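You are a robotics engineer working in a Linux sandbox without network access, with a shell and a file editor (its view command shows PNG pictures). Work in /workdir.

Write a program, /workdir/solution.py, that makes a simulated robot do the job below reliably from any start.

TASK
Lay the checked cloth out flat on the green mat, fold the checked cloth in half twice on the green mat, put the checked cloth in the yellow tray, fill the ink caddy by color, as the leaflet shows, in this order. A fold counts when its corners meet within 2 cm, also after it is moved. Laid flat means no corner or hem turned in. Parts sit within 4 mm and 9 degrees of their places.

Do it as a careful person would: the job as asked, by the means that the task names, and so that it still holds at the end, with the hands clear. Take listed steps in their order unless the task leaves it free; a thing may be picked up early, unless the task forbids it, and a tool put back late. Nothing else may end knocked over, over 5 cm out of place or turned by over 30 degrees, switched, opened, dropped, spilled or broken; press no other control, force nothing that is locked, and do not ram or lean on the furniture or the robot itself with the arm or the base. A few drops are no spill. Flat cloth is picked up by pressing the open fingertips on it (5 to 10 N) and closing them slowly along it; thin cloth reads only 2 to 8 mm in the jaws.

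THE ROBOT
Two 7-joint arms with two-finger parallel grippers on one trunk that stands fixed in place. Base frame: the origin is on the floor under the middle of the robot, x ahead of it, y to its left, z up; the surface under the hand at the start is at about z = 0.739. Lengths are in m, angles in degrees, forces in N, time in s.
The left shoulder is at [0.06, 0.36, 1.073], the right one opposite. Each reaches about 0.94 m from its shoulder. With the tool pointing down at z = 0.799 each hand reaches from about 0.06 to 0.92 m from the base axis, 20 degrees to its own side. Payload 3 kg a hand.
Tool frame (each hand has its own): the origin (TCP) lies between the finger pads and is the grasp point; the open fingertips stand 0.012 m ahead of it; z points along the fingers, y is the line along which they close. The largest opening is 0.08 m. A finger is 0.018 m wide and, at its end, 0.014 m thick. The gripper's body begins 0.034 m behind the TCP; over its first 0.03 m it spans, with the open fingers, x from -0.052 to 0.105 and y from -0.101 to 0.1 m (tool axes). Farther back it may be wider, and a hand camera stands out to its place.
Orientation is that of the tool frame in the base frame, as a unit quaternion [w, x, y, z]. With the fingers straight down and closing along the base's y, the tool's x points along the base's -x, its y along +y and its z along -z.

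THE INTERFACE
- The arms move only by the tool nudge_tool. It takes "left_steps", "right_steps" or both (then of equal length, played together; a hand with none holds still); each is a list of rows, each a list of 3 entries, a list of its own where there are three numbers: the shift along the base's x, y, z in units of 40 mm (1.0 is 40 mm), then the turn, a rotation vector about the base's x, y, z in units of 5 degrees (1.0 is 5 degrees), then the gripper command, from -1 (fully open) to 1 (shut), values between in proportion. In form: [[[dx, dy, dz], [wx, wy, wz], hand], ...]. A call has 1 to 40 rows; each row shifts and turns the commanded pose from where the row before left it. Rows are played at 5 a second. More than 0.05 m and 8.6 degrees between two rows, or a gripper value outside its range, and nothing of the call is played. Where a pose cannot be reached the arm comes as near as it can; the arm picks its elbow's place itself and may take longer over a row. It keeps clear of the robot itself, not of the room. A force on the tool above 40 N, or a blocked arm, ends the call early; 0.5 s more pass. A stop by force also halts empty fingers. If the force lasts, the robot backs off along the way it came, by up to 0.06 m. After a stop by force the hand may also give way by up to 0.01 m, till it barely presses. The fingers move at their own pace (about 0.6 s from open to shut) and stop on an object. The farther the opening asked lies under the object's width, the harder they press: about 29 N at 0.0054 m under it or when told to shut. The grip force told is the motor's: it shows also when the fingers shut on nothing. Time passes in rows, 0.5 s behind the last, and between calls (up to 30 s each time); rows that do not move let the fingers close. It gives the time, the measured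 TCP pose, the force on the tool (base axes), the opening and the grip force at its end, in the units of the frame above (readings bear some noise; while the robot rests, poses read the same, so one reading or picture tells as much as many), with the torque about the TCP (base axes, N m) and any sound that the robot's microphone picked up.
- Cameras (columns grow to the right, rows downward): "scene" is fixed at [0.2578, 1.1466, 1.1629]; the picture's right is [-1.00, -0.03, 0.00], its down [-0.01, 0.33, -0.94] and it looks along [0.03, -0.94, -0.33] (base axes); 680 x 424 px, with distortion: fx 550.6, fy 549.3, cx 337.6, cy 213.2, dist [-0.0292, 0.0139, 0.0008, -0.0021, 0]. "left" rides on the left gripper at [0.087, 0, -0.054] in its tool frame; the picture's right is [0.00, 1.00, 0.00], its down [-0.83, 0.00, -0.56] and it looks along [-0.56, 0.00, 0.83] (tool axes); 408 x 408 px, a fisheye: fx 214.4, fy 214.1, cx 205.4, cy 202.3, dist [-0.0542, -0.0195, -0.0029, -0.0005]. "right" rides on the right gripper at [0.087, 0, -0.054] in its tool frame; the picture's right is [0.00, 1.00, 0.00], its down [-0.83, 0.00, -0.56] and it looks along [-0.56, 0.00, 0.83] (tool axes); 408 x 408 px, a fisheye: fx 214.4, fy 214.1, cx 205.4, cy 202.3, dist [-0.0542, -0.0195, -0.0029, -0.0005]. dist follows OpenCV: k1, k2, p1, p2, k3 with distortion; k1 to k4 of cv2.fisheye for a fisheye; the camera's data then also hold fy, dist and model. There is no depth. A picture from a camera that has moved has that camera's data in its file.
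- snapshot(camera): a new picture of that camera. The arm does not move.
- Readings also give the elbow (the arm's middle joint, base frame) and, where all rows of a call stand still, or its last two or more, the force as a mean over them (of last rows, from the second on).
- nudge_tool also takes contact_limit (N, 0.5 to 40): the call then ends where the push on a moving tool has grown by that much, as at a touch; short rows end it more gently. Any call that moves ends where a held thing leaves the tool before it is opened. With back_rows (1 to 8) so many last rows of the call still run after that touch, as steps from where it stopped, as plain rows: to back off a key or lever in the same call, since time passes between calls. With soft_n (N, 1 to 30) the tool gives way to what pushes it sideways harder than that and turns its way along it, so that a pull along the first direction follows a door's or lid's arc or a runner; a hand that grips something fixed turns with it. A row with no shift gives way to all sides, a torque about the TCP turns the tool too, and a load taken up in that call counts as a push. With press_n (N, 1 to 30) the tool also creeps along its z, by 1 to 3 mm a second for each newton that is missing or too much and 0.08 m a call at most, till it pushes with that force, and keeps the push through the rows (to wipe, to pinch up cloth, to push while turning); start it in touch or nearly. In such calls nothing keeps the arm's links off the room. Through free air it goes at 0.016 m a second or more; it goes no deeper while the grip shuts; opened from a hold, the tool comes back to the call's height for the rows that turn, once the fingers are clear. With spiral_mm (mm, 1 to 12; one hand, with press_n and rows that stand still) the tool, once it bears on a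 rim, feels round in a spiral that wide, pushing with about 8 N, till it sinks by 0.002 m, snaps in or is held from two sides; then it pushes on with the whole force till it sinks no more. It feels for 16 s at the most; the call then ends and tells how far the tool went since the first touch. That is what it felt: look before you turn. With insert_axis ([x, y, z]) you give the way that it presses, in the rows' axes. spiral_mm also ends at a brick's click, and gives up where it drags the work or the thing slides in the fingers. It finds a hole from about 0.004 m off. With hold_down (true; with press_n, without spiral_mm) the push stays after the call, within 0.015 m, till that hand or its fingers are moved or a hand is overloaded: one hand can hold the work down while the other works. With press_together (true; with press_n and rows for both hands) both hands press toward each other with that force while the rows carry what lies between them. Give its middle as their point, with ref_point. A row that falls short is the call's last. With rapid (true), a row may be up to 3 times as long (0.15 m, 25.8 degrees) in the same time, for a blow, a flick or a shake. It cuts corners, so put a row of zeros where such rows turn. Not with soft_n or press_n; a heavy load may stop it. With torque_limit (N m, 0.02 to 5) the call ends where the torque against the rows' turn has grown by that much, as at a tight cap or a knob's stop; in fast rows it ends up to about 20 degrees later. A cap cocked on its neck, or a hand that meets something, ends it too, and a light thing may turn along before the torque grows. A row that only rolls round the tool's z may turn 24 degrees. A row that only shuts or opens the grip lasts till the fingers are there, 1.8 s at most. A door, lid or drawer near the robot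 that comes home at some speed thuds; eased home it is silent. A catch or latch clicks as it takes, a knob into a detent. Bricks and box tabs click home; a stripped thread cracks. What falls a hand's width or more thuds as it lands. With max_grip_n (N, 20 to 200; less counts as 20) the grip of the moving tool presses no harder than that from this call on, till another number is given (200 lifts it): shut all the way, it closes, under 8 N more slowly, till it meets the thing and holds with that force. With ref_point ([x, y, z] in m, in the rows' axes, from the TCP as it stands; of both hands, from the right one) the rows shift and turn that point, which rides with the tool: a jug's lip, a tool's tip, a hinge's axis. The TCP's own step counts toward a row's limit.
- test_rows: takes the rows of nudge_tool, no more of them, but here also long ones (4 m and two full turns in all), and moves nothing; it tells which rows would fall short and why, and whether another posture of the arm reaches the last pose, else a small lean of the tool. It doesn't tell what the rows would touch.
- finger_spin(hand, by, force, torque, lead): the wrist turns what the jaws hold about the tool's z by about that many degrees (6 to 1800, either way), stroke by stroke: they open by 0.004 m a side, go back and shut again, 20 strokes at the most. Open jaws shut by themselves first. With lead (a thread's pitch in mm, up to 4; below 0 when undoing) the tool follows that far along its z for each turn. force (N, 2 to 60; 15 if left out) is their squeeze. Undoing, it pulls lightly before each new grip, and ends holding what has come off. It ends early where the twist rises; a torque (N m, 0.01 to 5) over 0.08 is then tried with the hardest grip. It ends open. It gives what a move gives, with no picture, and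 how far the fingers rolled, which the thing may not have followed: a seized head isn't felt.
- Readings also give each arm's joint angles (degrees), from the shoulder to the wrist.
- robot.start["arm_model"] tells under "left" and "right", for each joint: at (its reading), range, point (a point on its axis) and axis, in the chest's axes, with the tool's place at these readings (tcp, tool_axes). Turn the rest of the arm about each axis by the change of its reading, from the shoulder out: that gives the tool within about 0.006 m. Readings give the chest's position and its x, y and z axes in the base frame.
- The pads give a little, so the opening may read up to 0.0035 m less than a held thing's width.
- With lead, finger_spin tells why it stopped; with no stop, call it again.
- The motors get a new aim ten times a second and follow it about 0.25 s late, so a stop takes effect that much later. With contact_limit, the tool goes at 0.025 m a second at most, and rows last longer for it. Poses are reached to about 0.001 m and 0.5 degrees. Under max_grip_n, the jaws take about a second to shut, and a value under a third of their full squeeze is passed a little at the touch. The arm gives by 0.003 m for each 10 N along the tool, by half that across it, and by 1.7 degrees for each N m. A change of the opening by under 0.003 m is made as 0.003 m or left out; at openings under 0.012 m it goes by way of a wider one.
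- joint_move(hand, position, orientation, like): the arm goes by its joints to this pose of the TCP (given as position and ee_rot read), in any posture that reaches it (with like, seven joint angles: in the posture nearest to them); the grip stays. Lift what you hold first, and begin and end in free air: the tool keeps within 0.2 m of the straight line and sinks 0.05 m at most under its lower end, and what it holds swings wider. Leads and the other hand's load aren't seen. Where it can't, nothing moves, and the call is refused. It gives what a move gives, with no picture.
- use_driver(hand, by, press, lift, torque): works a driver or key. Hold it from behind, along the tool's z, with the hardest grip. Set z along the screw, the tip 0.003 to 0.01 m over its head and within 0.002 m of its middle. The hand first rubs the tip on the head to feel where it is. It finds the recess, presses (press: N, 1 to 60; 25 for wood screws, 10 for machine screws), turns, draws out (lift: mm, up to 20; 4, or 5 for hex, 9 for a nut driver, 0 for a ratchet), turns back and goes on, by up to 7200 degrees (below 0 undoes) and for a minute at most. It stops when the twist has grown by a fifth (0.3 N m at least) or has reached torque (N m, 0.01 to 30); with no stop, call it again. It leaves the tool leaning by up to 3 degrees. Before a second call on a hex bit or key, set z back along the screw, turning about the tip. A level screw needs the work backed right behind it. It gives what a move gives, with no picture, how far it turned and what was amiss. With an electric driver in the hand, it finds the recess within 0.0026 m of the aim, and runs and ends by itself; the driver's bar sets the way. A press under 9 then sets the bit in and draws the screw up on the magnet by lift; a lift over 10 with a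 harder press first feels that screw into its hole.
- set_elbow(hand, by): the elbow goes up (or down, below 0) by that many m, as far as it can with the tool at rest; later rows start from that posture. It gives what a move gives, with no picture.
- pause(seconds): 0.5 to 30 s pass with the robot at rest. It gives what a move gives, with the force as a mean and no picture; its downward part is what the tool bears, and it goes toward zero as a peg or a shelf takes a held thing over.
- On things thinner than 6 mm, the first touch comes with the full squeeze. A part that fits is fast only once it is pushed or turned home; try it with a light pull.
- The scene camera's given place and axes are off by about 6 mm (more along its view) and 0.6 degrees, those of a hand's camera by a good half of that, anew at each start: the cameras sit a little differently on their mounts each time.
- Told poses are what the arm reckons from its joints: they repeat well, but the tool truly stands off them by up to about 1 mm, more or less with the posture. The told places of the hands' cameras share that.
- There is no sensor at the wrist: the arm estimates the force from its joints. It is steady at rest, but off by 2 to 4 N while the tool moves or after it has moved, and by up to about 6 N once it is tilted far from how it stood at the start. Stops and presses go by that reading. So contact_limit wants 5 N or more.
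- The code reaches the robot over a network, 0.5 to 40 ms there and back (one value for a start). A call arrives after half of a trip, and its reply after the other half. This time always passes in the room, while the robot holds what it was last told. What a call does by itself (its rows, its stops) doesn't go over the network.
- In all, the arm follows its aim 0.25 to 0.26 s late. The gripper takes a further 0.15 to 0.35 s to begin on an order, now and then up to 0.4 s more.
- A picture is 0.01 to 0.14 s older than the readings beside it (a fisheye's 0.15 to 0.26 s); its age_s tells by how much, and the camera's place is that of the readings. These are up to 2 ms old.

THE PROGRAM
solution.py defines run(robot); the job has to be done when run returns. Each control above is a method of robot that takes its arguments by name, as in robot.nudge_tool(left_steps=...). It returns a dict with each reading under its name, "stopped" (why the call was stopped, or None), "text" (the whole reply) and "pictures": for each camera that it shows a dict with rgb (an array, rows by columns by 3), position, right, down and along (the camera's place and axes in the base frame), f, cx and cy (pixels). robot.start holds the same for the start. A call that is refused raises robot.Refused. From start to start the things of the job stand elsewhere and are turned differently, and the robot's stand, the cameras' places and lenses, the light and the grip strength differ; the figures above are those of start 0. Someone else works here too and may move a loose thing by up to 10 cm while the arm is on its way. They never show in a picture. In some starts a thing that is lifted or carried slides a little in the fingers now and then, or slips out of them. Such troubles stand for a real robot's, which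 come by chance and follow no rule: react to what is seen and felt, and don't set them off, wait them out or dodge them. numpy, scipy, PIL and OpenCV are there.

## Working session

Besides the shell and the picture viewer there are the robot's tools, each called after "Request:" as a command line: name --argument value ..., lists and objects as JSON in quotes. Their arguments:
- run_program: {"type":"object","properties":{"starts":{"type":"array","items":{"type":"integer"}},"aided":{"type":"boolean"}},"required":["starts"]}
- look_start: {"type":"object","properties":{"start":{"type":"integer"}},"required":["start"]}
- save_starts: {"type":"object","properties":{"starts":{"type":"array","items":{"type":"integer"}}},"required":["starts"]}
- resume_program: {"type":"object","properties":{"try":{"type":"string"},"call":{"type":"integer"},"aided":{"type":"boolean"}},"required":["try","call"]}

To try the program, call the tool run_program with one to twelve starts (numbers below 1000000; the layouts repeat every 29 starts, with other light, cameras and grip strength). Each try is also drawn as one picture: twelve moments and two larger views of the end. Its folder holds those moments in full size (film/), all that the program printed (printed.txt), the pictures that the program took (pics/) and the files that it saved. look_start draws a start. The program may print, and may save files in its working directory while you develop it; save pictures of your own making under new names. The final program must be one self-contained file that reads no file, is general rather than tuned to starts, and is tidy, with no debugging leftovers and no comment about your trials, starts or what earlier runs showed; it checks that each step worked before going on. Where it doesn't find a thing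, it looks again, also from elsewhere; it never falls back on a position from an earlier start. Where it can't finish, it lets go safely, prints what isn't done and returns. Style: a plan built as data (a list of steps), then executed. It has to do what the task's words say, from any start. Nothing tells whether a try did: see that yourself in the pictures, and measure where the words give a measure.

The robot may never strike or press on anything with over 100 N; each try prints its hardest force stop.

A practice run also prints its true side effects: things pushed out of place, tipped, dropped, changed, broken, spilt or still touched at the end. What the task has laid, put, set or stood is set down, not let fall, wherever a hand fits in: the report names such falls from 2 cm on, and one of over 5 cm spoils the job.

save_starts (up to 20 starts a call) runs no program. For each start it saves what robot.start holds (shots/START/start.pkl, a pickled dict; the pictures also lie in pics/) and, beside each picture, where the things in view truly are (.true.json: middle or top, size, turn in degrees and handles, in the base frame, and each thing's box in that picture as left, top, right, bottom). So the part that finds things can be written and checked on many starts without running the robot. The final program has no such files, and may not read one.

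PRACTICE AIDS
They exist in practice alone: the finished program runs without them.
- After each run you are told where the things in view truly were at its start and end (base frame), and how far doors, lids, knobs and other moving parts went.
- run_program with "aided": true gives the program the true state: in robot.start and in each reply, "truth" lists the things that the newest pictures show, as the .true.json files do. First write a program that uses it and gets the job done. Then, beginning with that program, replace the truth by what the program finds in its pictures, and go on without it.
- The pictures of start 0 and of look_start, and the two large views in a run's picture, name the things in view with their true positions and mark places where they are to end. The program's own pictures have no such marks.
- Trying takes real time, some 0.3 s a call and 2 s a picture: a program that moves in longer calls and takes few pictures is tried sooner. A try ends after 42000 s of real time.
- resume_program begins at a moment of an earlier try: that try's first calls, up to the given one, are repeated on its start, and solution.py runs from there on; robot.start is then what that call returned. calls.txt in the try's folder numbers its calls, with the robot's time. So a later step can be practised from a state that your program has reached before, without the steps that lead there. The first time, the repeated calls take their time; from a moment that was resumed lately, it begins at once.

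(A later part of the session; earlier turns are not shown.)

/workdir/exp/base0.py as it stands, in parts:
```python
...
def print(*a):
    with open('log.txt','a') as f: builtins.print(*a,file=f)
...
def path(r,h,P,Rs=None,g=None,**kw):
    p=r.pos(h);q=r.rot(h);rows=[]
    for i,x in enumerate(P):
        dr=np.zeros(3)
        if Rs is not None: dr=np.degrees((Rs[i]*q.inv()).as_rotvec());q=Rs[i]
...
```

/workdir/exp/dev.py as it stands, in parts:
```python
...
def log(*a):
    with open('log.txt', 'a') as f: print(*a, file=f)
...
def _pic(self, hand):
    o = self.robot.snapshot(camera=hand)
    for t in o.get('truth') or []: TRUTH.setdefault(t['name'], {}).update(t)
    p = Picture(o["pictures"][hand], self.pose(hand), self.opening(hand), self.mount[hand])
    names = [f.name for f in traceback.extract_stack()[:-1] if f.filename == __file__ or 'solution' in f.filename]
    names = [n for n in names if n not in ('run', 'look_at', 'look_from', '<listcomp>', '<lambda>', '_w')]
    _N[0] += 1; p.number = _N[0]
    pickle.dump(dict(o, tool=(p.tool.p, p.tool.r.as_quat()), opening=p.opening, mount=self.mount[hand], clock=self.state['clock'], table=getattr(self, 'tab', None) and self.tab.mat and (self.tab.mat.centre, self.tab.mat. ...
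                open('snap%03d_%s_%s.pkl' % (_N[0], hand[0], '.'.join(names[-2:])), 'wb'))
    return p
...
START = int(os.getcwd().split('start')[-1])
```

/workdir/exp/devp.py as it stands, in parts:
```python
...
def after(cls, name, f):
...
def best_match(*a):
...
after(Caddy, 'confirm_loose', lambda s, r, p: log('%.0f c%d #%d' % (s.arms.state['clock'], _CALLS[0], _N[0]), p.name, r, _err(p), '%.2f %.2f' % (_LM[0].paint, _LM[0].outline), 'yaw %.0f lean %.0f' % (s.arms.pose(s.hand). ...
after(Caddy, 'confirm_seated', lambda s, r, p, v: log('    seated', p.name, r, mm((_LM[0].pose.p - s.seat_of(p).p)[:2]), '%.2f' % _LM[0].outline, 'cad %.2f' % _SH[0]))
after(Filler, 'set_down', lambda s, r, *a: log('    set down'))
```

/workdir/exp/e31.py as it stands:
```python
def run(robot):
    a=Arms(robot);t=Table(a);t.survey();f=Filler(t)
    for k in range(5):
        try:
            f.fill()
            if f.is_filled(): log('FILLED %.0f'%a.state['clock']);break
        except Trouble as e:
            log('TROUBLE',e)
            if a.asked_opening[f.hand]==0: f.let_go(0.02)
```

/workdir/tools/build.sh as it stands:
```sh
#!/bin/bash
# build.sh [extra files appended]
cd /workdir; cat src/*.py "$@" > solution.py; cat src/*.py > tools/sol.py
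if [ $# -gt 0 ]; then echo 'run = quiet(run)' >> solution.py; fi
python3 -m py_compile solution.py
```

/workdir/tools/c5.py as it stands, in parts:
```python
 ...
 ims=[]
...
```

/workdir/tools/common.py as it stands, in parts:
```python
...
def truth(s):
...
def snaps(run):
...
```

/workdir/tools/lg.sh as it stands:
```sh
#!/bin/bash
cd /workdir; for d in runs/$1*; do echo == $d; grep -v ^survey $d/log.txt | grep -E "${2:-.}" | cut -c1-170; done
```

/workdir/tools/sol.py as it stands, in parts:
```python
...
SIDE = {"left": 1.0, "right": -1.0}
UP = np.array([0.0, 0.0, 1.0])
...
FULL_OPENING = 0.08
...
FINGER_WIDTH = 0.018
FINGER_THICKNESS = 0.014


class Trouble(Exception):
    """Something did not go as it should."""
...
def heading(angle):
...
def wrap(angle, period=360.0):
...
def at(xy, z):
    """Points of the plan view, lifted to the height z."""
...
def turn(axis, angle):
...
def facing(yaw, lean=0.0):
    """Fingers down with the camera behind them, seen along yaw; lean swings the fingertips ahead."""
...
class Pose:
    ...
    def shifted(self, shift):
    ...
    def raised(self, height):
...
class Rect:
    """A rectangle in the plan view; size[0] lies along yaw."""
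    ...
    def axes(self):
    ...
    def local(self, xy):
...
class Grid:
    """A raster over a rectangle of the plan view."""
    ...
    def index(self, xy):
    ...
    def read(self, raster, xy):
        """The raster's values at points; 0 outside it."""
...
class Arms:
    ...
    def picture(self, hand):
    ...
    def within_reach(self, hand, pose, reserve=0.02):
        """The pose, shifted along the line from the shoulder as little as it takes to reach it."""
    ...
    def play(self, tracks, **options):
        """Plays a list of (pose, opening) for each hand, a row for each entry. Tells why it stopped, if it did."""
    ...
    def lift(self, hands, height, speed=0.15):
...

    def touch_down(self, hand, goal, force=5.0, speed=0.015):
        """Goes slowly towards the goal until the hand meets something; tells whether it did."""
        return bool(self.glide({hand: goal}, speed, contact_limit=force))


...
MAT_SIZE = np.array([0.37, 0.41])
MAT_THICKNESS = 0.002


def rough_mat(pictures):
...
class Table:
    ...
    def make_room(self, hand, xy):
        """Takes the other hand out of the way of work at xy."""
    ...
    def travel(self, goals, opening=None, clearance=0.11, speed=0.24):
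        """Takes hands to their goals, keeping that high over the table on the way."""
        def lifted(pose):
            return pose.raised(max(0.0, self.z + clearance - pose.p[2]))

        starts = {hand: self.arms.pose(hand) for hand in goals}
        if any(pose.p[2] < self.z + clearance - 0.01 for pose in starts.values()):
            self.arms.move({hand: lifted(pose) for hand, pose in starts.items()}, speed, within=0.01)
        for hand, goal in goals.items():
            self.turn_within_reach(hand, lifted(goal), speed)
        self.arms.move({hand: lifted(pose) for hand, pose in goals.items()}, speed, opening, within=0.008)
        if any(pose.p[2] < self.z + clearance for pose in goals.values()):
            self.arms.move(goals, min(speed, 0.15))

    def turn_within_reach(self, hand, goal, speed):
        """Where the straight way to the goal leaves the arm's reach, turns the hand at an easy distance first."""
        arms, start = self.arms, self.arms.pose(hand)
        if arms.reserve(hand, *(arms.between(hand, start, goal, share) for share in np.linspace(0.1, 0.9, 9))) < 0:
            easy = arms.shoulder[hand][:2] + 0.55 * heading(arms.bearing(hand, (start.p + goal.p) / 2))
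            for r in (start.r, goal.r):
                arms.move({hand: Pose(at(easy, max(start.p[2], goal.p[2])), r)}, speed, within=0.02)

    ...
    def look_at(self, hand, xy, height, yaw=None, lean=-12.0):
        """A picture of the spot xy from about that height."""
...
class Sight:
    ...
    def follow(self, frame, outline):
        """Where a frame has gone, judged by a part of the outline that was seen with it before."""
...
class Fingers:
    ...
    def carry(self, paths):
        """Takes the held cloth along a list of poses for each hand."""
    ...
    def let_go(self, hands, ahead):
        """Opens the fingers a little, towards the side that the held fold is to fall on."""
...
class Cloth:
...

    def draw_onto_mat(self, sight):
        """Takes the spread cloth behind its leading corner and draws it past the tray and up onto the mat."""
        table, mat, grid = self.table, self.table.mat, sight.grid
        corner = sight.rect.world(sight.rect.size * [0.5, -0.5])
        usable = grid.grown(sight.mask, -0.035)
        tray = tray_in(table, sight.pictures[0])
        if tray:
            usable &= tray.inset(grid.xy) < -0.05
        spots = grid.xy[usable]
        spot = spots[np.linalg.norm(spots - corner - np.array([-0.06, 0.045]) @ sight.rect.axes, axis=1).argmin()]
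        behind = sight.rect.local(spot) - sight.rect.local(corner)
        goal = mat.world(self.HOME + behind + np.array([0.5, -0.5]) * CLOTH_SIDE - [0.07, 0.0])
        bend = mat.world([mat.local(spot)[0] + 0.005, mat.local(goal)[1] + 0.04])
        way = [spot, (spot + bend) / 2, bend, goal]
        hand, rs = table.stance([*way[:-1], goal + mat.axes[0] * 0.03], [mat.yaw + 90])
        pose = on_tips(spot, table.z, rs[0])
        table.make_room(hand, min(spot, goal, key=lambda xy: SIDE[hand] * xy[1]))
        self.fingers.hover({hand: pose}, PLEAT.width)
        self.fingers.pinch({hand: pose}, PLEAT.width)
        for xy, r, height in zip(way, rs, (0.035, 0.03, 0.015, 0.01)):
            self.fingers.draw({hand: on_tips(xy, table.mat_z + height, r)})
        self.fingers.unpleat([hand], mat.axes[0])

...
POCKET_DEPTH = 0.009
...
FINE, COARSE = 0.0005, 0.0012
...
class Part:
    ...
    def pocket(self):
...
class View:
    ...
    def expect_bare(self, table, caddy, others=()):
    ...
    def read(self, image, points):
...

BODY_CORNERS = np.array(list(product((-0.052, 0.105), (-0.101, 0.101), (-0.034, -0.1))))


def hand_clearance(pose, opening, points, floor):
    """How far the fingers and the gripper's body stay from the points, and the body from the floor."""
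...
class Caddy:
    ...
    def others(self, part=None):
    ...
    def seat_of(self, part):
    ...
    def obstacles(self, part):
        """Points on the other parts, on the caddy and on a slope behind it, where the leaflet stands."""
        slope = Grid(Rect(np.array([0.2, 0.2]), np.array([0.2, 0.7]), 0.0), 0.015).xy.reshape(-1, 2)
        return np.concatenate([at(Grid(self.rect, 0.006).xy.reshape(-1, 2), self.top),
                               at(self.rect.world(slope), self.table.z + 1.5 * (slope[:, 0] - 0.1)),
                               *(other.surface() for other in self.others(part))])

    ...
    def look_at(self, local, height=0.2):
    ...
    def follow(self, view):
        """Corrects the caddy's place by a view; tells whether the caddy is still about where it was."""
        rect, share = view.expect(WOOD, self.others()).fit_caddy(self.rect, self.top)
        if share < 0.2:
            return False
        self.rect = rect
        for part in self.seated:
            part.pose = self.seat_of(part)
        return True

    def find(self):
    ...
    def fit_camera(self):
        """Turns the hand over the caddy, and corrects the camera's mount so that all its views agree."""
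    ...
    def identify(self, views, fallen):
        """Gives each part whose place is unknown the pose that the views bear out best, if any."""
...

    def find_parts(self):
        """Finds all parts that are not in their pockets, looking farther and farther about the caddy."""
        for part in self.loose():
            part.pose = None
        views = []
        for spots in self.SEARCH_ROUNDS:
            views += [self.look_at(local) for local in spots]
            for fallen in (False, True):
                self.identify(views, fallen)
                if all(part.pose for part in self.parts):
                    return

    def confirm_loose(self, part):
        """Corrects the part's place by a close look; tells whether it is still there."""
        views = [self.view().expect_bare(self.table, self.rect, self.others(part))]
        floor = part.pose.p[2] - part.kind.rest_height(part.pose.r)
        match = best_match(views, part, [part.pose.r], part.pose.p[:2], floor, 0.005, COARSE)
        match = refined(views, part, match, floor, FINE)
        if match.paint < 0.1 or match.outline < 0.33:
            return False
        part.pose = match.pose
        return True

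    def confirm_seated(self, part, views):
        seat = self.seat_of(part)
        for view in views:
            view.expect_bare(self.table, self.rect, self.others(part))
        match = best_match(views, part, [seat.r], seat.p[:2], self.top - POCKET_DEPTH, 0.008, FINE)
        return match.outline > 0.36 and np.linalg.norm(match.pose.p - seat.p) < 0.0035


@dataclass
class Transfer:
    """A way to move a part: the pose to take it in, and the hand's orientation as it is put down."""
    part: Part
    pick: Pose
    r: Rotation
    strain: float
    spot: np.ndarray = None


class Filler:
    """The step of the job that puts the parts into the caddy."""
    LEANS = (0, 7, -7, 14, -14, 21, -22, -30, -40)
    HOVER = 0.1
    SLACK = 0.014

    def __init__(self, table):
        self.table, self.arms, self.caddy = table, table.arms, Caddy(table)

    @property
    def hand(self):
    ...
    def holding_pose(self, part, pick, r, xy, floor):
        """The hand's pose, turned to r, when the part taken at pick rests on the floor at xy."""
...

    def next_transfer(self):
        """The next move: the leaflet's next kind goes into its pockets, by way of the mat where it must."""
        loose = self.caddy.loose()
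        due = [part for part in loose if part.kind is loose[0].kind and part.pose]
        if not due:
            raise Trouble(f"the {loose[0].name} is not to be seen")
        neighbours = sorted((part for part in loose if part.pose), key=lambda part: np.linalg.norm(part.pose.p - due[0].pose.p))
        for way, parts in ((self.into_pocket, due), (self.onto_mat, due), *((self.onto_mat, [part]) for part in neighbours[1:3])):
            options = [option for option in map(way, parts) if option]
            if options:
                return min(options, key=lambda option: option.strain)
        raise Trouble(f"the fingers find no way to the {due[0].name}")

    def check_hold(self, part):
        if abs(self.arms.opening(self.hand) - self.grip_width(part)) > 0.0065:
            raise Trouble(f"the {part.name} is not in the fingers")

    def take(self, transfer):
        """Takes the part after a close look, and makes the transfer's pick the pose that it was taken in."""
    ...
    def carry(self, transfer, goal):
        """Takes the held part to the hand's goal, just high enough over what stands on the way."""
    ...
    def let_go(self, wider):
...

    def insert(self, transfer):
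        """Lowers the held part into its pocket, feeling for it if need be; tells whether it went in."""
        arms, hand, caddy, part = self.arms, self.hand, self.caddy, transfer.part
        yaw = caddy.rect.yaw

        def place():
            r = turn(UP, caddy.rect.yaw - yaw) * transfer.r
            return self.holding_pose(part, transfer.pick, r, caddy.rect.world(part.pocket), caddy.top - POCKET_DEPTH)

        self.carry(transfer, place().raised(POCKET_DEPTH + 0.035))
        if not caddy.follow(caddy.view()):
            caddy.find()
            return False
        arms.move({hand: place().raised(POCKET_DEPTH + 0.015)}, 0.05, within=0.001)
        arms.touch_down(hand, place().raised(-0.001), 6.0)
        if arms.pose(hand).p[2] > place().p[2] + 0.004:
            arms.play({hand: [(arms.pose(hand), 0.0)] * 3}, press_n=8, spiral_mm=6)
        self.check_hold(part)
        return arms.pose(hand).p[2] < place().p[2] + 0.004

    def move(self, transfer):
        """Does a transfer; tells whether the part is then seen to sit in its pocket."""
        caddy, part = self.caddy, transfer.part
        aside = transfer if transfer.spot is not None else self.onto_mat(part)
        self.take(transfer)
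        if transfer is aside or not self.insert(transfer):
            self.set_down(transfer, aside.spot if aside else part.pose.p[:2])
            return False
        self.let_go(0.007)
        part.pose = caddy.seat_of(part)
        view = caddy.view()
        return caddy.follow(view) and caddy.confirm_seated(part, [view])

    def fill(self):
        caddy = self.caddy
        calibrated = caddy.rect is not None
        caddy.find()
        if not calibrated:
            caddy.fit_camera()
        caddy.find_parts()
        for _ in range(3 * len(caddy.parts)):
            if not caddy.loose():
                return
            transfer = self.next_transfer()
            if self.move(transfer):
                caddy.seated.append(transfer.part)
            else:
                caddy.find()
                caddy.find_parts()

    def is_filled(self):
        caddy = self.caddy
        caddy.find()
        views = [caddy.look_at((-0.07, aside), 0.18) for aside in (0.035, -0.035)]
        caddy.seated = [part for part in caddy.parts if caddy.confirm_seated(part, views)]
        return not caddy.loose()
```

Request:
resume_program --try "063_start0" --call 201 --aided true

```text
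start 0: the program ran to its end; ended at 344 s after 3 calls; force stops 0; side effects: none; picture: runs/064_start0/film.png
truly, at the start (base frame, m): checked cloth middle [0.328, 0.424, 0.734], its own corners [[0.221, 0.569, 0.667], [0.217, 0.268, 0.691], [0.48, 0.283, 0.742], [0.459, 0.585, 0.74]], 89% lying open; green mat top [0.433, 0.11, 0.741], turned -91.0 degrees; yellow tray top [0.581, 0.479, 0.743], turned -79.0 degrees; pink ink cube middle [0.265, -0.217, 0.75], turned -97.0 degrees; pink dauber middle [0.362, -0.264, 0.765], turned -29.0 degrees; pink ink refill middle [0.402, -0.15, 0.769], turned -87.0 degrees; yellow ink cube middle [0.3, -0.275, 0.75], turned 171.0 degrees; yellow dauber middle [0.316, -0.115, 0.765], turned -15.0 degrees; yellow ink refill middle [0.414, -0.245, 0.769], turned -78.0 degrees; blue ink cube middle [0.259, -0.155, 0.75], turned 32.0 degrees; blue dauber middle [0.318, -0.182, 0.765], turned -92.0 degrees; blue ink refill middle [0.356, -0.317, 0.769], turned -41.0 degrees; ink caddy leaflet middle [0.772, -0.036, 0.872], turned -104.0 degrees; oak ink caddy middle [0.526, -0.216, 0.75], turned -91.0 degrees; yellow tray middle [0.581, 0.479, 0.753], turned -79.0 degrees
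truly, at the end (base frame, m): checked cloth middle [0.328, 0.424, 0.734], its own corners [[0.221, 0.569, 0.667], [0.217, 0.268, 0.691], [0.48, 0.283, 0.742], [0.459, 0.585, 0.74]], 89% lying open; green mat top [0.433, 0.11, 0.741], turned -91.0 degrees; yellow tray top [0.581, 0.479, 0.743], turned -79.0 degrees; pink ink cube middle [0.49, -0.158, 0.763], turned -2.0 degrees; pink dauber middle [0.544, -0.159, 0.778], turned 15.0 degrees; pink ink refill middle [0.595, -0.161, 0.782], turned -43.0 degrees; yellow ink cube middle [0.489, -0.212, 0.763], turned -2.0 degrees; yellow dauber middle [0.543, -0.212, 0.778], turned -15.0 degrees; yellow ink refill middle [0.592, -0.214, 0.782], turned -114.0 degrees; blue ink cube middle [0.486, -0.264, 0.763], turned 178.0 degrees; blue dauber middle [0.54, -0.267, 0.778], turned -49.0 degrees; blue ink refill middle [0.59, -0.269, 0.782], turned -157.0 degrees; folded blue baby t-shirt middle [0.438, 0.704, 0.768]; folded blue baby t-shirt middle [0.432, 0.698, 0.749]; yellow tray middle [0.581, 0.479, 0.753], turned -79.0 degrees; ink caddy leaflet middle [0.79, 0.08, 0.872], turned -107.0 degrees
0 335.3 [152.7, -42.1, -109.9, 129.1, -40.6, 52.8, 71.8] [0.3019, -0.3981, 1.2881] [ 0.4114 -0.0078  0.8679]
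1 337.8 [85.5, -46.5, -71.8, 139.5, -48.0, 67.8, 35.5] [0.1209, -0.577, 1.3087] [ 0.4996 -0.3004  1.0083]
2 340.9 [1.9, -13.1, 5.7, 143.0, 1.8, 50.1, -1.9] [0.0681, -0.3519, 1.3991] [ 0.4999 -0.3009  1.0084]
, 1.7, -1.2]
right_wrist_torque: [-0.07, 0.02, 0.01]
right_opening: 0.0798
right_gripper_force: 0.0
right_joint angles: [1.9, -13.1, 5.7, 143.0, 1.8, 50.1, -1.9]
right_elbow: [0.0681, -0.3519, 1.3991]
chest position: [0.0, -0.0, 1.0731]
chest axes: [[1.0, 0.0, 0.0], [0.0, 1.0, 0.0], [0.0, 0.0, 1.0]]
3 343.8 [33.9, 30.5, 22.1, 110.3, -16.7, 42.4, 65.7] [0.2312, -0.2079, 1.306] [0.4196 0.1501 0.8684]
```

```bash
cd /workdir/tools && python3 - <<'EOF'
from c5 import *
for r in ('063_start0','063_start5','063_start21'):
  last=None
  for n,o in snaps(r)[:70]:
    L=[t for t in o.get('truth') or [] if 'leaflet' in t['name']]
    s=[(t['name'],np.round(t['centre'],3).tolist(),t['yaw']) for t in L]
    if s and s!=last: print(r,n,o['clock'],s);last=s
EOF
```

```text
063_start0 001_l_survey.find_mat 0.0 [('ink caddy leaflet', [0.772, -0.036, 0.872], -104.0)]
063_start0 054_r_fill.find_parts 324.4 [('ink caddy leaflet', [0.79, 0.08, 0.872], -107.0)]
063_start5 001_l_survey.find_mat 0.0 [('ink caddy leaflet', [0.771, -0.235, 0.873], -90.0)]
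063_start21 003_l__sv.survey 4.4 [('ink caddy leaflet', [1.047, -0.172, 0.871], -97.0)]
```

```bash
cd /workdir && ls runs/063_start0 | grep -v snap; cat runs/063_start0/printed.txt | head; cd tools; python3 sn.py -s 330 -c 3 063_start0,52-54; python3 - <<'EOF'
from common import *
from sol import *
for s in range(29):
    T=truth(s);m=T['green mat'];R=Rect(np.array(m['top'][:2]),MAT_SIZE,wrap(m['yaw'],90));L=T.get('ink caddy leaflet');c=T.get('oak ink caddy')
    if L: print(s,(R.local(L['centre'])*1000).round(),L['size'],'%.0f'%wrap(L['yaw']-R.yaw,90), (R.local(c['centre'])*1000).round() if c else '',end=' | ' if s%2==0 else '\n')
EOF
```

```text
calls.txt
film
film.png
log.txt
moves.txt
pics
printed.txt
solution.py
0 [ 341. -140.] [0.42, 0.193, 0.265] -13 [  99. -324.] | 5 [ 343. -187.] [0.42, 0.193, 0.265] 6 [  97. -325.]
6 [ 352. -145.] [0.42, 0.193, 0.265] 4 [  96. -326.] | 8 [ 353. -106.] [0.42, 0.193, 0.265] -11 [  98. -325.] | 9 [ 336. -122.] [0.42, 0.193, 0.265] -11 [  94. -326.]
10 [ 330. -141.] [0.42, 0.193, 0.265] 6 [  98. -325.] | 11 [342. -62.] [0.42, 0.193, 0.265] -4 [  97. -325.]
12 [343. -79.] [0.42, 0.193, 0.265] -13 [  99. -324.] | 13 [354. -80.] [0.42, 0.193, 0.265] -14 [  97. -326.]
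17 [ 329. -202.] [0.42, 0.193, 0.265] -6 [  95. -326.]
18 [ 328. -186.] [0.42, 0.193, 0.265] 7 [  98. -325.] | 19 [ 341. -169.] [0.42, 0.193, 0.265] 1 [  97. -325.]
20 [334. -56.] [0.42, 0.193, 0.265] -9 [  95. -325.] | 24 [ 314. -190.] [0.42, 0.193, 0.265] -4 [  95. -325.] | 25 [ 299. -191.] [0.42, 0.193, 0.265] -4 [  94. -326.]
26 [ 360. -137.] [0.42, 0.193, 0.265] -8 [  99. -325.] | 27 [ 337. -160.] [0.42, 0.193, 0.265] 8 [  97. -326.]
```

View /workdir/v/a.png

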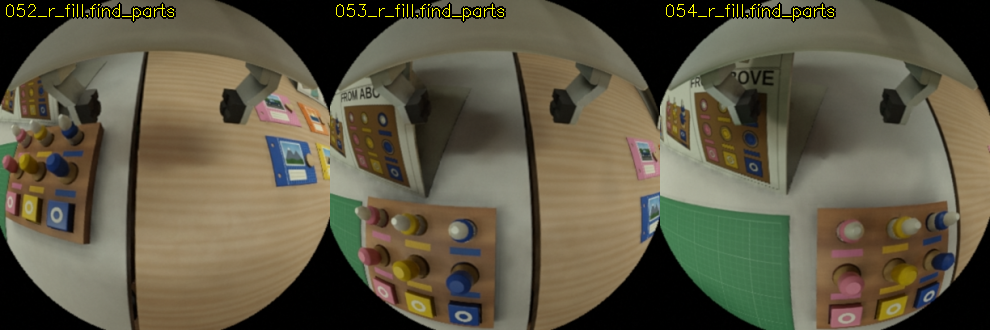

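```bash
cd /workdir && python3 - <<'EOF'
import re
def sub(f,a,b,n=1):
    s=open(f).read(); assert s.count(a)>=1,(f,a); open(f,'w').write(s.replace(a,b) if n==0 else s.replace(a,b,n))
open('tools/ed.py','w').write('''def sub(f,a,b):
    f='/workdir/src/'+[x for x in __import__('os').listdir('/workdir/src') if x.startswith(f)][0] if len(f)==2 else f
    s=open(f).read(); assert s.count(a)==1,(f,a,s.count(a)); open(f,'w').write(s.replace(a,b))
def fn(f,name,new):
    """replace a def (method or function) by new text"""
    import re
    f='/workdir/src/'+[x for x in __import__('os').listdir('/workdir/src') if x.startswith(f)][0] if len(f)==2 else f
    s=open(f).read(); ms=list(re.finditer(r'^( *)def %s\\(.*\\n(?:(?:\\1 +.*)?\\n)*'%name,s,re.M)); assert len(ms)==1,(name,len(ms)); m=ms[0]
    tail=m.group(0)[len(m.group(0).rstrip('\\n')):]
    open(f,'w').write(s[:m.start()]+(new.strip('\\n')+tail if new.strip() else '')+s[m.end():])
''')
import sys; sys.path.insert(0,'tools')
from ed import *
for f in ('60_cloth','70_parts','80_caddy'):
    s=open(f'src/{f}.py').read().rstrip('\n')+'\n'; open(f'src/{f}.py','w').write(s)
sub('80','BODY_CORNERS = np.array(list(product((-0.052, 0.105), (-0.101, 0.101), (-0.034, -0.1))))\n\n\n','')
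sub('00','FINGER_THICKNESS = 0.014\n','FINGER_THICKNESS = 0.014\nBODY_CORNERS = np.array(list(product((-0.052, 0.105), (-0.101, 0.101), (-0.034, -0.1))))\n')
sub('30','    def touch_down(','''    def is_wound_up(self, hand, goal):
        """Whether the shoulder would come near the end of its range on the way to the goal."""
        swing = wrap(self.bearing(hand, goal.p) - self.bearing(hand, self.pose(hand).p))
        return abs(self.state[hand + "_joint angles"][0] + swing) > 160

    def unwind(self, hand):
        """Brings the elbow up over the shoulder, with the hand where it is."""
        self.state = self.robot.joint_move(hand=hand, position=self.state[hand + "_position"],
                                           orientation=self.state[hand + "_ee_rot"], like=[0, 0, 0, 130, 0, 55, 0])

    def touch_down(''')
sub('40','''            self.turn_within_reach(hand, lifted(goal), speed)
''','''            if self.arms.asked_opening[hand] and self.arms.is_wound_up(hand, goal):
                self.unwind(hand)
            self.turn_within_reach(hand, lifted(goal), speed)
''')
sub('40','    def turn_within_reach(','''    def unwind(self, hand):
        ahead = at(self.arms.shoulder[hand][:2] + [0.44, 0.0], self.z + 0.3)
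        self.make_room(hand, ahead)
        self.arms.move({hand: Pose(ahead, facing(0))}, within=0.02)
        self.arms.unwind(hand)

    def turn_within_reach(''')
fn('40','look_from','''
    def short_of_leaflet(self, pose):
        """The pose, drawn back as far as it takes to keep the gripper off the leaflet, which leans behind the mat."""
        corners = pose.p + pose.r.apply(BODY_CORNERS)
        x, y = self.mat.local(corners).T
        excess = (x - MAT_SIZE[0] / 2 - (corners[:, 2] - self.z) / LEAFLET_SLOPE).max() + 0.02
        return pose.shifted(at(self.mat.axes[0], 0) * -excess) if excess > 0 and y.min() < 0.19 else pose

    def look_from(self, hand, pose):
        pose = self.arms.within_reach(hand, self.short_of_leaflet(pose))
        self.make_room(hand, pose.p)
        self.travel({hand: pose}, FULL_OPENING if self.arms.asked_opening[hand] else 0.0)
        return self.arms.picture(hand)
''')
sub('40','MAT_THICKNESS = 0.002\n','MAT_THICKNESS = 0.002\nLEAFLET_SLOPE = 1.7\n')
sub('80','1.5 * (slope[:, 0] - 0.1)','LEAFLET_SLOPE * (slope[:, 0] - 0.1)')
sub('80','if share < 0.2:','if share < 0.3:')
sub('80','if match.paint < 0.1 or match.outline < 0.33:','if match.score < 0.42:')
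fn('80','onto_mat','''
    def free_spot(self, part):
        """A spot of the mat with room about it, near the part and at an easy distance for the arm."""
        mat = self.table.mat
        spots = Grid(Rect(mat.centre, mat.size - [0.17, 0.1], mat.yaw), 0.02).xy.reshape(-1, 2)
        room = np.minimum(cKDTree(self.caddy.obstacles(part)[:, :2]).query(spots)[0], 0.14)
        return spots[np.argmin(np.abs(np.linalg.norm(spots - self.arms.shoulder[self.hand][:2], axis=1) - 0.52)
                               + 0.3 * np.linalg.norm(spots - part.pose.p[:2], axis=1) - 3 * room)]

    def onto_mat(self, part):
        """The easiest transfer of the part to the mat, or None. A fallen part is raised there, or laid ready for that."""
        obstacles, spot, options = self.caddy.obstacles(part), self.free_spot(part), []
        bearing = self.arms.bearing(self.hand, spot)
        picks = sorted(self.picks(part), key=lambda option: option[1])
        for pick, strain in picks[:1] if part.upright else picks:
            for swing, lean in product((0, 60, -60, 120, 180), [None] if part.upright else range(-56, 31, 4)):
                yaw = bearing - swing * SIDE[self.hand]
                r = turn(UP, yaw - pick.yaw) * pick.r if lean is None else facing(yaw, lean)
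                axis = (r * pick.r.inv()).apply(part.axis)
                tilt = np.degrees(np.arccos(np.clip(axis[2], -1, 1)))
                amiss = tilt if tilt < max(part.tilt - 65, 20) else 200 + abs(tilt - 90) + 60 * axis[:2] @ heading(bearing)
                place = self.holding_pose(part, pick, r, spot, self.table.mat_z)
                options.append(Transfer(part, pick, r, strain + amiss / 2 + self.strain(place, 0.05, obstacles), spot))
        return min((option for option in options if option.strain < np.inf), key=lambda option: option.strain, default=None)
''')
fn('80','next_transfer','''
    def next_transfer(self):
        """The next move: fallen parts are stood up, then the kinds go in in the leaflet's order, past what is in the way."""
        loose = self.caddy.loose()
        known = [part for part in loose if part.pose]
        due = [part for part in known if part.kind is loose[0].kind]
        if not due:
            raise Trouble(f"the {loose[0].name} is not to be seen")
        distance = {part: np.linalg.norm(part.pose.p - due[0].pose.p) for part in known}
        in_the_way = sorted((part for part in known if 0 < distance[part] < 0.13), key=distance.get)
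        for way, parts in ((self.onto_mat, [part for part in known if not part.upright]), (self.into_pocket, due),
                           (self.onto_mat, due), *((self.onto_mat, [part]) for part in in_the_way)):
            options = [option for option in map(way, parts) if option]
            if options:
                return min(options, key=lambda option: option.strain)
        raise Trouble(f"the fingers find no way to the {due[0].name}")
''')
sub('80','''        arms.touch_down(hand, place().raised(-0.001), 6.0)
        if arms.pose(hand).p[2] > place().p[2] + 0.004:
            arms.play({hand: [(arms.pose(hand), 0.0)] * 3}, press_n=8, spiral_mm=6)
        self.check_hold(part)
        return arms.pose(hand).p[2] < place().p[2] + 0.004
''','''        arms.touch_down(hand, place().raised(-0.001), 6.0)
        for feel in ({}, {"spiral_mm": 6}):
            if not sunk():
                arms.play({hand: [(arms.pose(hand), 0.0)] * 10}, press_n=9, **feel)
        self.check_hold(part)
        return sunk()
''')
sub('80','''        self.carry(transfer, place().raised(POCKET_DEPTH + 0.035))
        if not caddy.follow(caddy.view()):
            caddy.find()
            return False
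''','''        def sunk():
            return arms.pose(hand).p[2] < place().p[2] + 0.004

        self.carry(transfer, place().raised(POCKET_DEPTH + 0.035))
        if not caddy.follow(caddy.view()):
            arms.lift([hand], 0.05)
            caddy.find()
            return False
''')
fn('80','move','''
    def move(self, transfer):
        """Does a transfer; tells whether the part went into its pocket."""
        self.take(transfer)
        if transfer.spot is not None or not self.insert(transfer):
            self.set_down(transfer)
            return False
        self.let_go(0.007)
        return True
''')
fn('80','set_down','''
    def set_down(self, transfer):
        """Sets the held part on the mat, where it settles on its foot if it is upright enough."""
        spot = self.free_spot(transfer.part) if transfer.spot is None else transfer.spot
        place = self.holding_pose(transfer.part, transfer.pick, transfer.r, spot, self.table.mat_z)
        self.carry(transfer, place.raised(0.025))
        self.arms.touch_down(self.hand, place.raised(-0.003), 5.0)
        self.let_go(0.02)
''')
fn('80','fill','''
    def fill(self):
        caddy = self.caddy
        if caddy.rect is None:
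            caddy.find()
            caddy.fit_camera()
        caddy.take_stock()
        for _ in range(2 * len(caddy.parts)):
            if not caddy.loose():
                return
            transfer = self.next_transfer()
            if not (self.move(transfer) and caddy.note_seated(transfer.part)):
                caddy.take_stock()
''')
fn('80','is_filled','''
    def is_filled(self):
        self.caddy.inspect()
        return not self.caddy.loose()
''')
fn('80','confirm_seated','''
    def confirm_seated(self, part, views):
        seat = self.seat_of(part)
        for view in views:
            view.expect_bare(self.table, self.rect, self.others(part))
        match = best_match(views, part, [seat.r], seat.p[:2], self.top - POCKET_DEPTH, 0.008, FINE)
        return match.outline > 0.36 and np.linalg.norm(match.pose.p - seat.p) < 0.004

    def note_seated(self, part):
        """Counts the part as seated; tells whether a look from where the hand is bears that out."""
        self.seated.append(part)
        part.pose = self.seat_of(part)
        view = self.view()
        return self.follow(view) and self.confirm_seated(part, [view])

    def inspect(self):
        """Finds the caddy anew, and goes on counting as seated only the parts that are seen in their pockets."""
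        self.find()
        if self.seated:
            views = [self.look_at((-0.07, aside), 0.18) for aside in (0.035, -0.035)]
            self.seated = [part for part in self.seated if self.confirm_seated(part, views)]

    def take_stock(self):
        self.inspect()
        if self.loose():
            self.find_parts()
''')
EOF
tools/build.sh exp/dev.py exp/devp.py exp/e31.py
```

```text
(no output)
```

Request:
run_program --starts '[5,25,18,19]' --aided true

```text
start 5: the program ran to its end; ended at 611 s after 444 calls; force stops 0; side effects: none; picture: runs/065_start5/film.png
truly, at the start (base frame, m): checked cloth middle [0.365, 0.325, 0.732], its own corners [[0.281, 0.491, 0.668], [0.256, 0.192, 0.665], [0.488, 0.16, 0.743], [0.519, 0.461, 0.741]], 83% lying open; green mat top [0.449, -0.013, 0.742], turned -96.0 degrees; yellow tray top [0.659, 0.288, 0.744], turned -105.0 degrees; pink ink cube middle [0.335, -0.282, 0.75], turned 35.0 degrees; pink dauber middle [0.379, -0.371, 0.766], turned 0.0 degrees; pink ink refill middle [0.405, -0.255, 0.77], turned 51.0 degrees; yellow ink cube middle [0.23, -0.397, 0.75], turned 109.0 degrees; yellow dauber middle [0.276, -0.313, 0.766], turned -92.0 degrees; yellow ink refill middle [0.304, -0.402, 0.77], turned 77.0 degrees; blue ink cube middle [0.276, -0.242, 0.75], turned -88.0 degrees; blue dauber middle [0.33, -0.348, 0.766], turned 88.0 degrees; blue ink refill middle [0.223, -0.264, 0.77], turned -114.0 degrees; ink caddy leaflet middle [0.771, -0.235, 0.873], turned -90.0 degrees; oak ink caddy middle [0.512, -0.346, 0.751], turned -96.0 degrees; yellow tray middle [0.659, 0.288, 0.754], turned -105.0 degrees
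truly, at the end (base frame, m): checked cloth middle [0.365, 0.325, 0.732], its own corners [[0.281, 0.491, 0.668], [0.256, 0.192, 0.665], [0.488, 0.16, 0.743], [0.519, 0.461, 0.741]], 83% lying open; green mat top [0.449, -0.013, 0.742], turned -96.0 degrees; pink ink cube middle [0.468, -0.289, 0.763], turned 174.0 degrees; pink dauber middle [0.521, -0.294, 0.779], turned -120.0 degrees; pink ink refill middle [0.572, -0.299, 0.783], turned 51.0 degrees; yellow ink cube middle [0.23, -0.397, 0.75], turned 109.0 degrees; yellow dauber middle [0.515, -0.348, 0.779], turned -137.0 degrees; yellow ink refill middle [0.566, -0.352, 0.783], turned -129.0 degrees; blue ink cube middle [0.455, -0.394, 0.763], turned 173.0 degrees; blue dauber middle [0.51, -0.4, 0.779], turned -63.0 degrees; blue ink refill middle [0.559, -0.406, 0.783], turned -175.0 degrees; oak ink caddy middle [0.512, -0.346, 0.751], turned -96.0 degrees; folded blue baby t-shirt middle [0.505, 0.579, 0.769]; folded blue baby t-shirt middle [0.499, 0.573, 0.749]; ink caddy leaflet middle [0.771, -0.235, 0.873], turned -90.0 degrees; yellow tray middle [0.659, 0.288, 0.754], turned -105.0 degrees

start 25: the program ran to its end; ended at 389 s after 264 calls; force stops 0; side effects: none; picture: runs/065_start25/film.png
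truly, at the start (base frame, m): checked cloth middle [0.455, 0.471, 0.741], its own corners [[0.359, 0.631, 0.682], [0.341, 0.33, 0.685], [0.593, 0.323, 0.746], [0.602, 0.613, 0.754]], 81% lying open; green mat top [0.544, 0.116, 0.745], turned -93.0 degrees; yellow tray top [0.68, 0.477, 0.747], turned -96.0 degrees; pink ink cube middle [0.466, -0.245, 0.754], turned 39.0 degrees; pink dauber middle [0.475, -0.304, 0.769], turned 162.0 degrees; pink ink refill middle [0.508, -0.152, 0.773], turned -44.0 degrees; yellow ink cube middle [0.407, -0.191, 0.754], turned -12.0 degrees; yellow dauber middle [0.457, -0.104, 0.769], turned -129.0 degrees; yellow ink refill middle [0.461, -0.165, 0.773], turned -160.0 degrees; blue ink cube middle [0.38, -0.128, 0.754], turned 27.0 degrees; blue dauber middle [0.381, -0.25, 0.769], turned 158.0 degrees; blue ink refill middle [0.578, -0.114, 0.767], turned -75.0 degrees; oak ink caddy middle [0.621, -0.214, 0.754], turned -93.0 degrees; ink caddy leaflet middle [0.833, -0.09, 0.876], turned -97.0 degrees; yellow tray middle [0.68, 0.477, 0.757], turned -96.0 degrees
truly, at the end (base frame, m): checked cloth middle [0.455, 0.471, 0.741], its own corners [[0.359, 0.631, 0.682], [0.341, 0.33, 0.685], [0.593, 0.323, 0.746], [0.602, 0.613, 0.754]], 81% lying open; green mat top [0.544, 0.116, 0.745], turned -93.0 degrees; yellow tray top [0.68, 0.477, 0.747], turned -96.0 degrees; pink ink cube middle [0.574, -0.15, 0.767], turned 83.0 degrees; pink dauber middle [0.628, -0.157, 0.782], turned 161.0 degrees; pink ink refill middle [0.678, -0.163, 0.786], turned -62.0 degrees; yellow ink cube middle [0.567, -0.204, 0.767], turned -7.0 degrees; yellow dauber middle [0.623, -0.212, 0.782], turned -83.0 degrees; yellow ink refill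 middle [0.672, -0.216, 0.786], turned 152.0 degrees; blue ink cube middle [0.561, -0.258, 0.767], turned -7.0 degrees; blue dauber middle [0.615, -0.265, 0.782], turned 166.0 degrees; blue ink refill middle [0.666, -0.27, 0.786], turned -67.0 degrees; oak ink caddy middle [0.618, -0.211, 0.754], turned -97.0 degrees; ink caddy leaflet middle [0.833, -0.09, 0.876], turned -97.0 degrees; folded blue baby t-shirt middle [0.575, 0.71, 0.772]; folded blue baby t-shirt middle [0.569, 0.704, 0.753]

start 18: the program ran to its end; ended at 314 s after 205 calls; force stops 0; side effects: none; picture: runs/065_start18/film.png
truly, at the start (base frame, m): checked cloth middle [0.402, 0.341, 0.739], its own corners [[0.304, 0.513, 0.691], [0.287, 0.213, 0.673], [0.525, 0.173, 0.747], [0.561, 0.474, 0.745]], 86% lying open; green mat top [0.49, -0.018, 0.746], turned -94.0 degrees; yellow tray top [0.739, 0.285, 0.748], turned -105.0 degrees; pink ink cube middle [0.317, -0.32, 0.755], turned -167.0 degrees; pink dauber middle [0.365, -0.232, 0.77], turned 2.0 degrees; pink ink refill middle [0.343, -0.429, 0.774], turned 74.0 degrees; yellow ink cube middle [0.448, -0.288, 0.755], turned -172.0 degrees; yellow dauber middle [0.381, -0.31, 0.77], turned -135.0 degrees; yellow ink refill middle [0.448, -0.377, 0.774], turned -102.0 degrees; blue ink cube middle [0.3, -0.253, 0.755], turned -158.0 degrees; blue dauber middle [0.395, -0.398, 0.77], turned 164.0 degrees; blue ink refill middle [0.512, -0.458, 0.774], turned 164.0 degrees; oak ink caddy middle [0.565, -0.349, 0.755], turned -94.0 degrees; yellow tray middle [0.739, 0.285, 0.758], turned -105.0 degrees; ink caddy leaflet middle [0.804, -0.226, 0.877], turned -87.0 degrees
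truly, at the end (base frame, m): checked cloth middle [0.402, 0.341, 0.739], its own corners [[0.304, 0.513, 0.691], [0.287, 0.213, 0.673], [0.525, 0.173, 0.747], [0.561, 0.474, 0.745]], 86% lying open; green mat top [0.49, -0.018, 0.746], turned -94.0 degrees; yellow tray top [0.739, 0.285, 0.748], turned -105.0 degrees; pink ink cube middle [0.516, -0.294, 0.768], turned -95.0 degrees; pink dauber middle [0.572, -0.297, 0.783], turned 3.0 degrees; pink ink refill middle [0.621, -0.299, 0.787], turned -65.0 degrees; yellow ink cube middle [0.513, -0.348, 0.768], turned 176.0 degrees; yellow dauber middle [0.569, -0.352, 0.783], turned 0.0 degrees; yellow ink refill middle [0.619, -0.354, 0.787], turned -131.0 degrees; blue ink cube middle [0.512, -0.402, 0.768], turned -4.0 degrees; blue dauber middle [0.566, -0.404, 0.783], turned 166.0 degrees; blue ink refill middle [0.615, -0.407, 0.787], turned 75.0 degrees; oak ink caddy middle [0.565, -0.35, 0.755], turned -93.0 degrees; ink caddy leaflet middle [0.804, -0.226, 0.877], turned -87.0 degrees; folded blue baby t-shirt middle [0.525, 0.575, 0.773]; folded blue baby t-shirt middle [0.519, 0.57, 0.754]

start 19: the program ran to its end; ended at 412 s after 267 calls; force stops 0; side effects: none; picture: runs/065_start19/film.png
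truly, at the start (base frame, m): checked cloth middle [0.389, 0.403, 0.744], its own corners [[0.286, 0.56, 0.686], [0.273, 0.258, 0.694], [0.532, 0.252, 0.752], [0.532, 0.555, 0.749]], 89% lying open; green mat top [0.485, 0.057, 0.75], turned -92.0 degrees; yellow tray top [0.645, 0.421, 0.752], turned -88.0 degrees; pink ink cube middle [0.439, -0.372, 0.759], turned -151.0 degrees; pink dauber middle [0.381, -0.353, 0.774], turned 102.0 degrees; pink ink refill middle [0.371, -0.181, 0.778], turned -151.0 degrees; yellow ink cube middle [0.309, -0.357, 0.759], turned 65.0 degrees; yellow dauber middle [0.334, -0.242, 0.774], turned -70.0 degrees; yellow ink refill middle [0.452, -0.316, 0.778], turned -88.0 degrees; blue ink cube middle [0.436, -0.196, 0.759], turned -20.0 degrees; blue dauber middle [0.405, -0.257, 0.774], turned 17.0 degrees; blue ink refill middle [0.323, -0.295, 0.778], turned -94.0 degrees; ink caddy leaflet middle [0.82, -0.124, 0.881], turned -91.0 degrees; yellow tray middle [0.645, 0.421, 0.762], turned -88.0 degrees; oak ink caddy middle [0.571, -0.271, 0.759], turned -92.0 degrees; folded blue baby t-shirt middle [0.502, 0.651, 0.777]
truly, at the end (base frame, m): checked cloth middle [0.389, 0.403, 0.744], its own corners [[0.286, 0.56, 0.686], [0.273, 0.258, 0.694], [0.532, 0.252, 0.752], [0.532, 0.555, 0.749]], 89% lying open; green mat top [0.485, 0.057, 0.75], turned -92.0 degrees; yellow tray top [0.645, 0.421, 0.752], turned -88.0 degrees; pink ink cube middle [0.521, -0.216, 0.772], turned 177.0 degrees; pink dauber middle [0.575, -0.217, 0.787], turned -63.0 degrees; pink ink refill middle [0.625, -0.22, 0.791], turned -154.0 degrees; yellow ink cube middle [0.517, -0.27, 0.772], turned -93.0 degrees; yellow dauber middle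 [0.573, -0.271, 0.787], turned -98.0 degrees; yellow ink refill middle [0.623, -0.275, 0.791], turned 2.0 degrees; blue ink cube middle [0.516, -0.323, 0.772], turned -2.0 degrees; blue dauber middle [0.572, -0.326, 0.787], turned 62.0 degrees; blue ink refill middle [0.621, -0.328, 0.791], turned -139.0 degrees; oak ink caddy middle [0.569, -0.272, 0.759], turned -92.0 degrees; ink caddy leaflet middle [0.82, -0.124, 0.881], turned -91.0 degrees; yellow tray middle [0.645, 0.421, 0.762], turned -88.0 degrees; folded blue baby t-shirt middle [0.502, 0.651, 0.777]
```

```bash
cd /workdir && tools/lg.sh 065 'TROUBLE|!!|False|FILLED|tilt' | uniq | cut -c1-140 | head -40; grep -h seated runs/065*/log.txt | awk '{print $3,$6}' | sort -k1,1 -k2,2n | awk '{a[$1]=a[$1]" "$2} END{for(k in a)print k,substr(a[k],1,50)}'
```

```text
== runs/065_start18
   !! 188.5 fill.move.insert the right tool went since the first touch: [-0.0005, 0.0011, -0.0088] | stopped in row 10 (right hand): it san
   !! 261.7 fill.move.insert the right tool went since the first touch: [0.0024, -0.0006, -0.0088] | stopped in row 10 (right hand): it san
   !! 302.4 fill.move.insert the right tool went since the first touch: [-0.0025, -0.0023, -0.0085] | stopped in row 10 (right hand): it sa
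FILLED 314
== runs/065_start19
   !! 94.0 travel.move.glide stopped in row 4 (right hand): the held thing left the tool; the commanded pose is now the measured one
TROUBLE the pink refill is not in the fingers
   !! 162.5 travel.move.glide stopped in row 6 (right hand): the held thing left the tool; the commanded pose is now the measured one
TROUBLE the yellow dauber is not in the fingers
   !! 348.8 fill.move.insert the right tool went since the first touch: [0.0107, -0.0021, -0.0001]
   !! 401.6 fill.move.insert the right tool went since the first touch: [0.0, -0.0008, -0.0084] | stopped in row 10 (right hand): it sank a
FILLED 412
== runs/065_start25
79 c52 #20 parts [1,0,0] [1,0,0] [2,-1,0] tilt 59/61 [0,0,0] [1,1,0] [0,0,0] [1,-1,-1] [0,-1,-1] [1,1,-1]
91 c54 #21 blue refill True [1,-1,0] tilt 59/61 0.63 0.73 yaw 88 lean -7
   !! 246.2 fill.move.insert the right tool went since the first touch: [-0.0009, 0.0057, -0.0027]
FILLED 389
== runs/065_start5
   !! 334.9 fill.move.insert the right tool went since the first touch: [0.0037, -0.0005, -0.008] | stopped in row 10 (right hand): it sank
406 c281 #92 parts [326,-435,-1] tilt 52/0 [0,0,0] [1,0,0] [0,1,0]
TROUBLE the fingers find no way to the yellow dauber
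434 c307 #104 parts [328,-436,-1] tilt 52/0 [0,0,0] [1,1,0] [0,1,0]
TROUBLE the fingers find no way to the yellow dauber
461 c333 #116 parts [326,-437,-1] tilt 52/0 [0,0,0] [0,1,0] [0,2,0]
TROUBLE the fingers find no way to the yellow dauber
488 c359 #128 parts [330,-436,-2] tilt 55/0 [0,0,0] [0,1,0] [0,2,0]
TROUBLE the fingers find no way to the yellow dauber
   !! 560.6 fill.move.insert the right tool went since the first touch: [-0.0009, -0.0031, -0.0091] | stopped in row 10 (right hand): it sa
   !! 608.3 fill.move.insert the right tool went since the first touch: [0.0014, -0.0012, -0.0085] | stopped in row 10 (right hand): it san
TROUBLE the fingers find no way to the yellow cube
cube  0.59 0.63 0.65 0.67 0.67 0.68 0.68 0.70 0.70 0.74
dauber  0.50 0.50 0.51 0.51 0.52 0.52 0.53 0.53 0.54 0.54
refill  0.37 0.40 0.42 0.45 0.46 0.46 0.47 0.47 0.47 0.47
```

```bash
cd /workdir && python3 - <<'EOF'
import sys; sys.path.insert(0,'tools')
from ed import *
sub('80','''        for feel in ({}, {"spiral_mm": 6}):
            if not sunk():
                arms.play({hand: [(arms.pose(hand), 0.0)] * 10}, press_n=9, **feel)
''','''        for radius in (0.0015, 0.0028, 0.0041, 0.0054, 0.0):
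            if not sunk():
                self.feel_round(place(), radius)
''')
sub('80','    def insert(self','''    def feel_round(self, place, radius):
        """Rubs the held part once round its place, so that it drops into a pocket that lies that far off."""
        centre = Pose(at(place.p, self.arms.pose(self.hand).p[2]), place.r)
        ring = [centre.shifted(at(radius * heading(angle), 0)) for angle in np.linspace(0, 380, 8 + int(radius / 0.0002))]
        self.arms.play({self.hand: [(pose, 0.0) for pose in ring + [centre] * 4]}, press_n=7)

    def insert(self''')
sub('80','-30, -40)','-30, -40, -50)')
fn('80','find_parts','''
    def find_parts(self):
        """Finds all parts that are not in their pockets: where they were last, then farther and farther about the caddy."""
        last_seen = []
        for part in self.loose():
            if part.pose and all(np.linalg.norm(self.rect.local(part.pose.p) - spot) > 0.07 for spot in last_seen):
                last_seen += list(self.rect.local(part.pose.p) + [[0.02, 0.045], [0.02, -0.045]])
            part.pose = None
        views = []
        for spots in filter(len, (last_seen, *self.SEARCH_ROUNDS)):
            views += [self.look_at(local) for local in spots]
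            for fallen in (False, True):
                self.identify(views, fallen)
                if all(part.pose for part in self.parts):
                    return
''')
sub('80','''        self.arms.touch_down(self.hand, place.raised(-0.003), 5.0)
''','''        self.arms.touch_down(self.hand, place.raised(-0.003), 5.0)
        transfer.part.pose = transfer.part.pose.shifted(at(spot - transfer.part.pose.p[:2], 0))
''')
EOF
cat > exp/e33.py <<'EOF'
_hp=Filler.holding_pose
def hp(self,part,pick,r,xy,floor):
    k=self.caddy.parts.index(part)
    return _hp(self,part,pick,r,xy+heading(137*k+START*40)*(0.002+0.001*(k%3)),floor)
if START in (0,11): Filler.holding_pose=hp
after(Filler,'feel_round',lambda s,r,p,rad: log('    feel',rad,'%.1f'%((s.arms.pose(s.hand).p[2]-p.p[2])*1000)))
EOF
tools/build.sh exp/dev.py exp/devp.py exp/e33.py exp/e31.py
```

```text
(no output)
```

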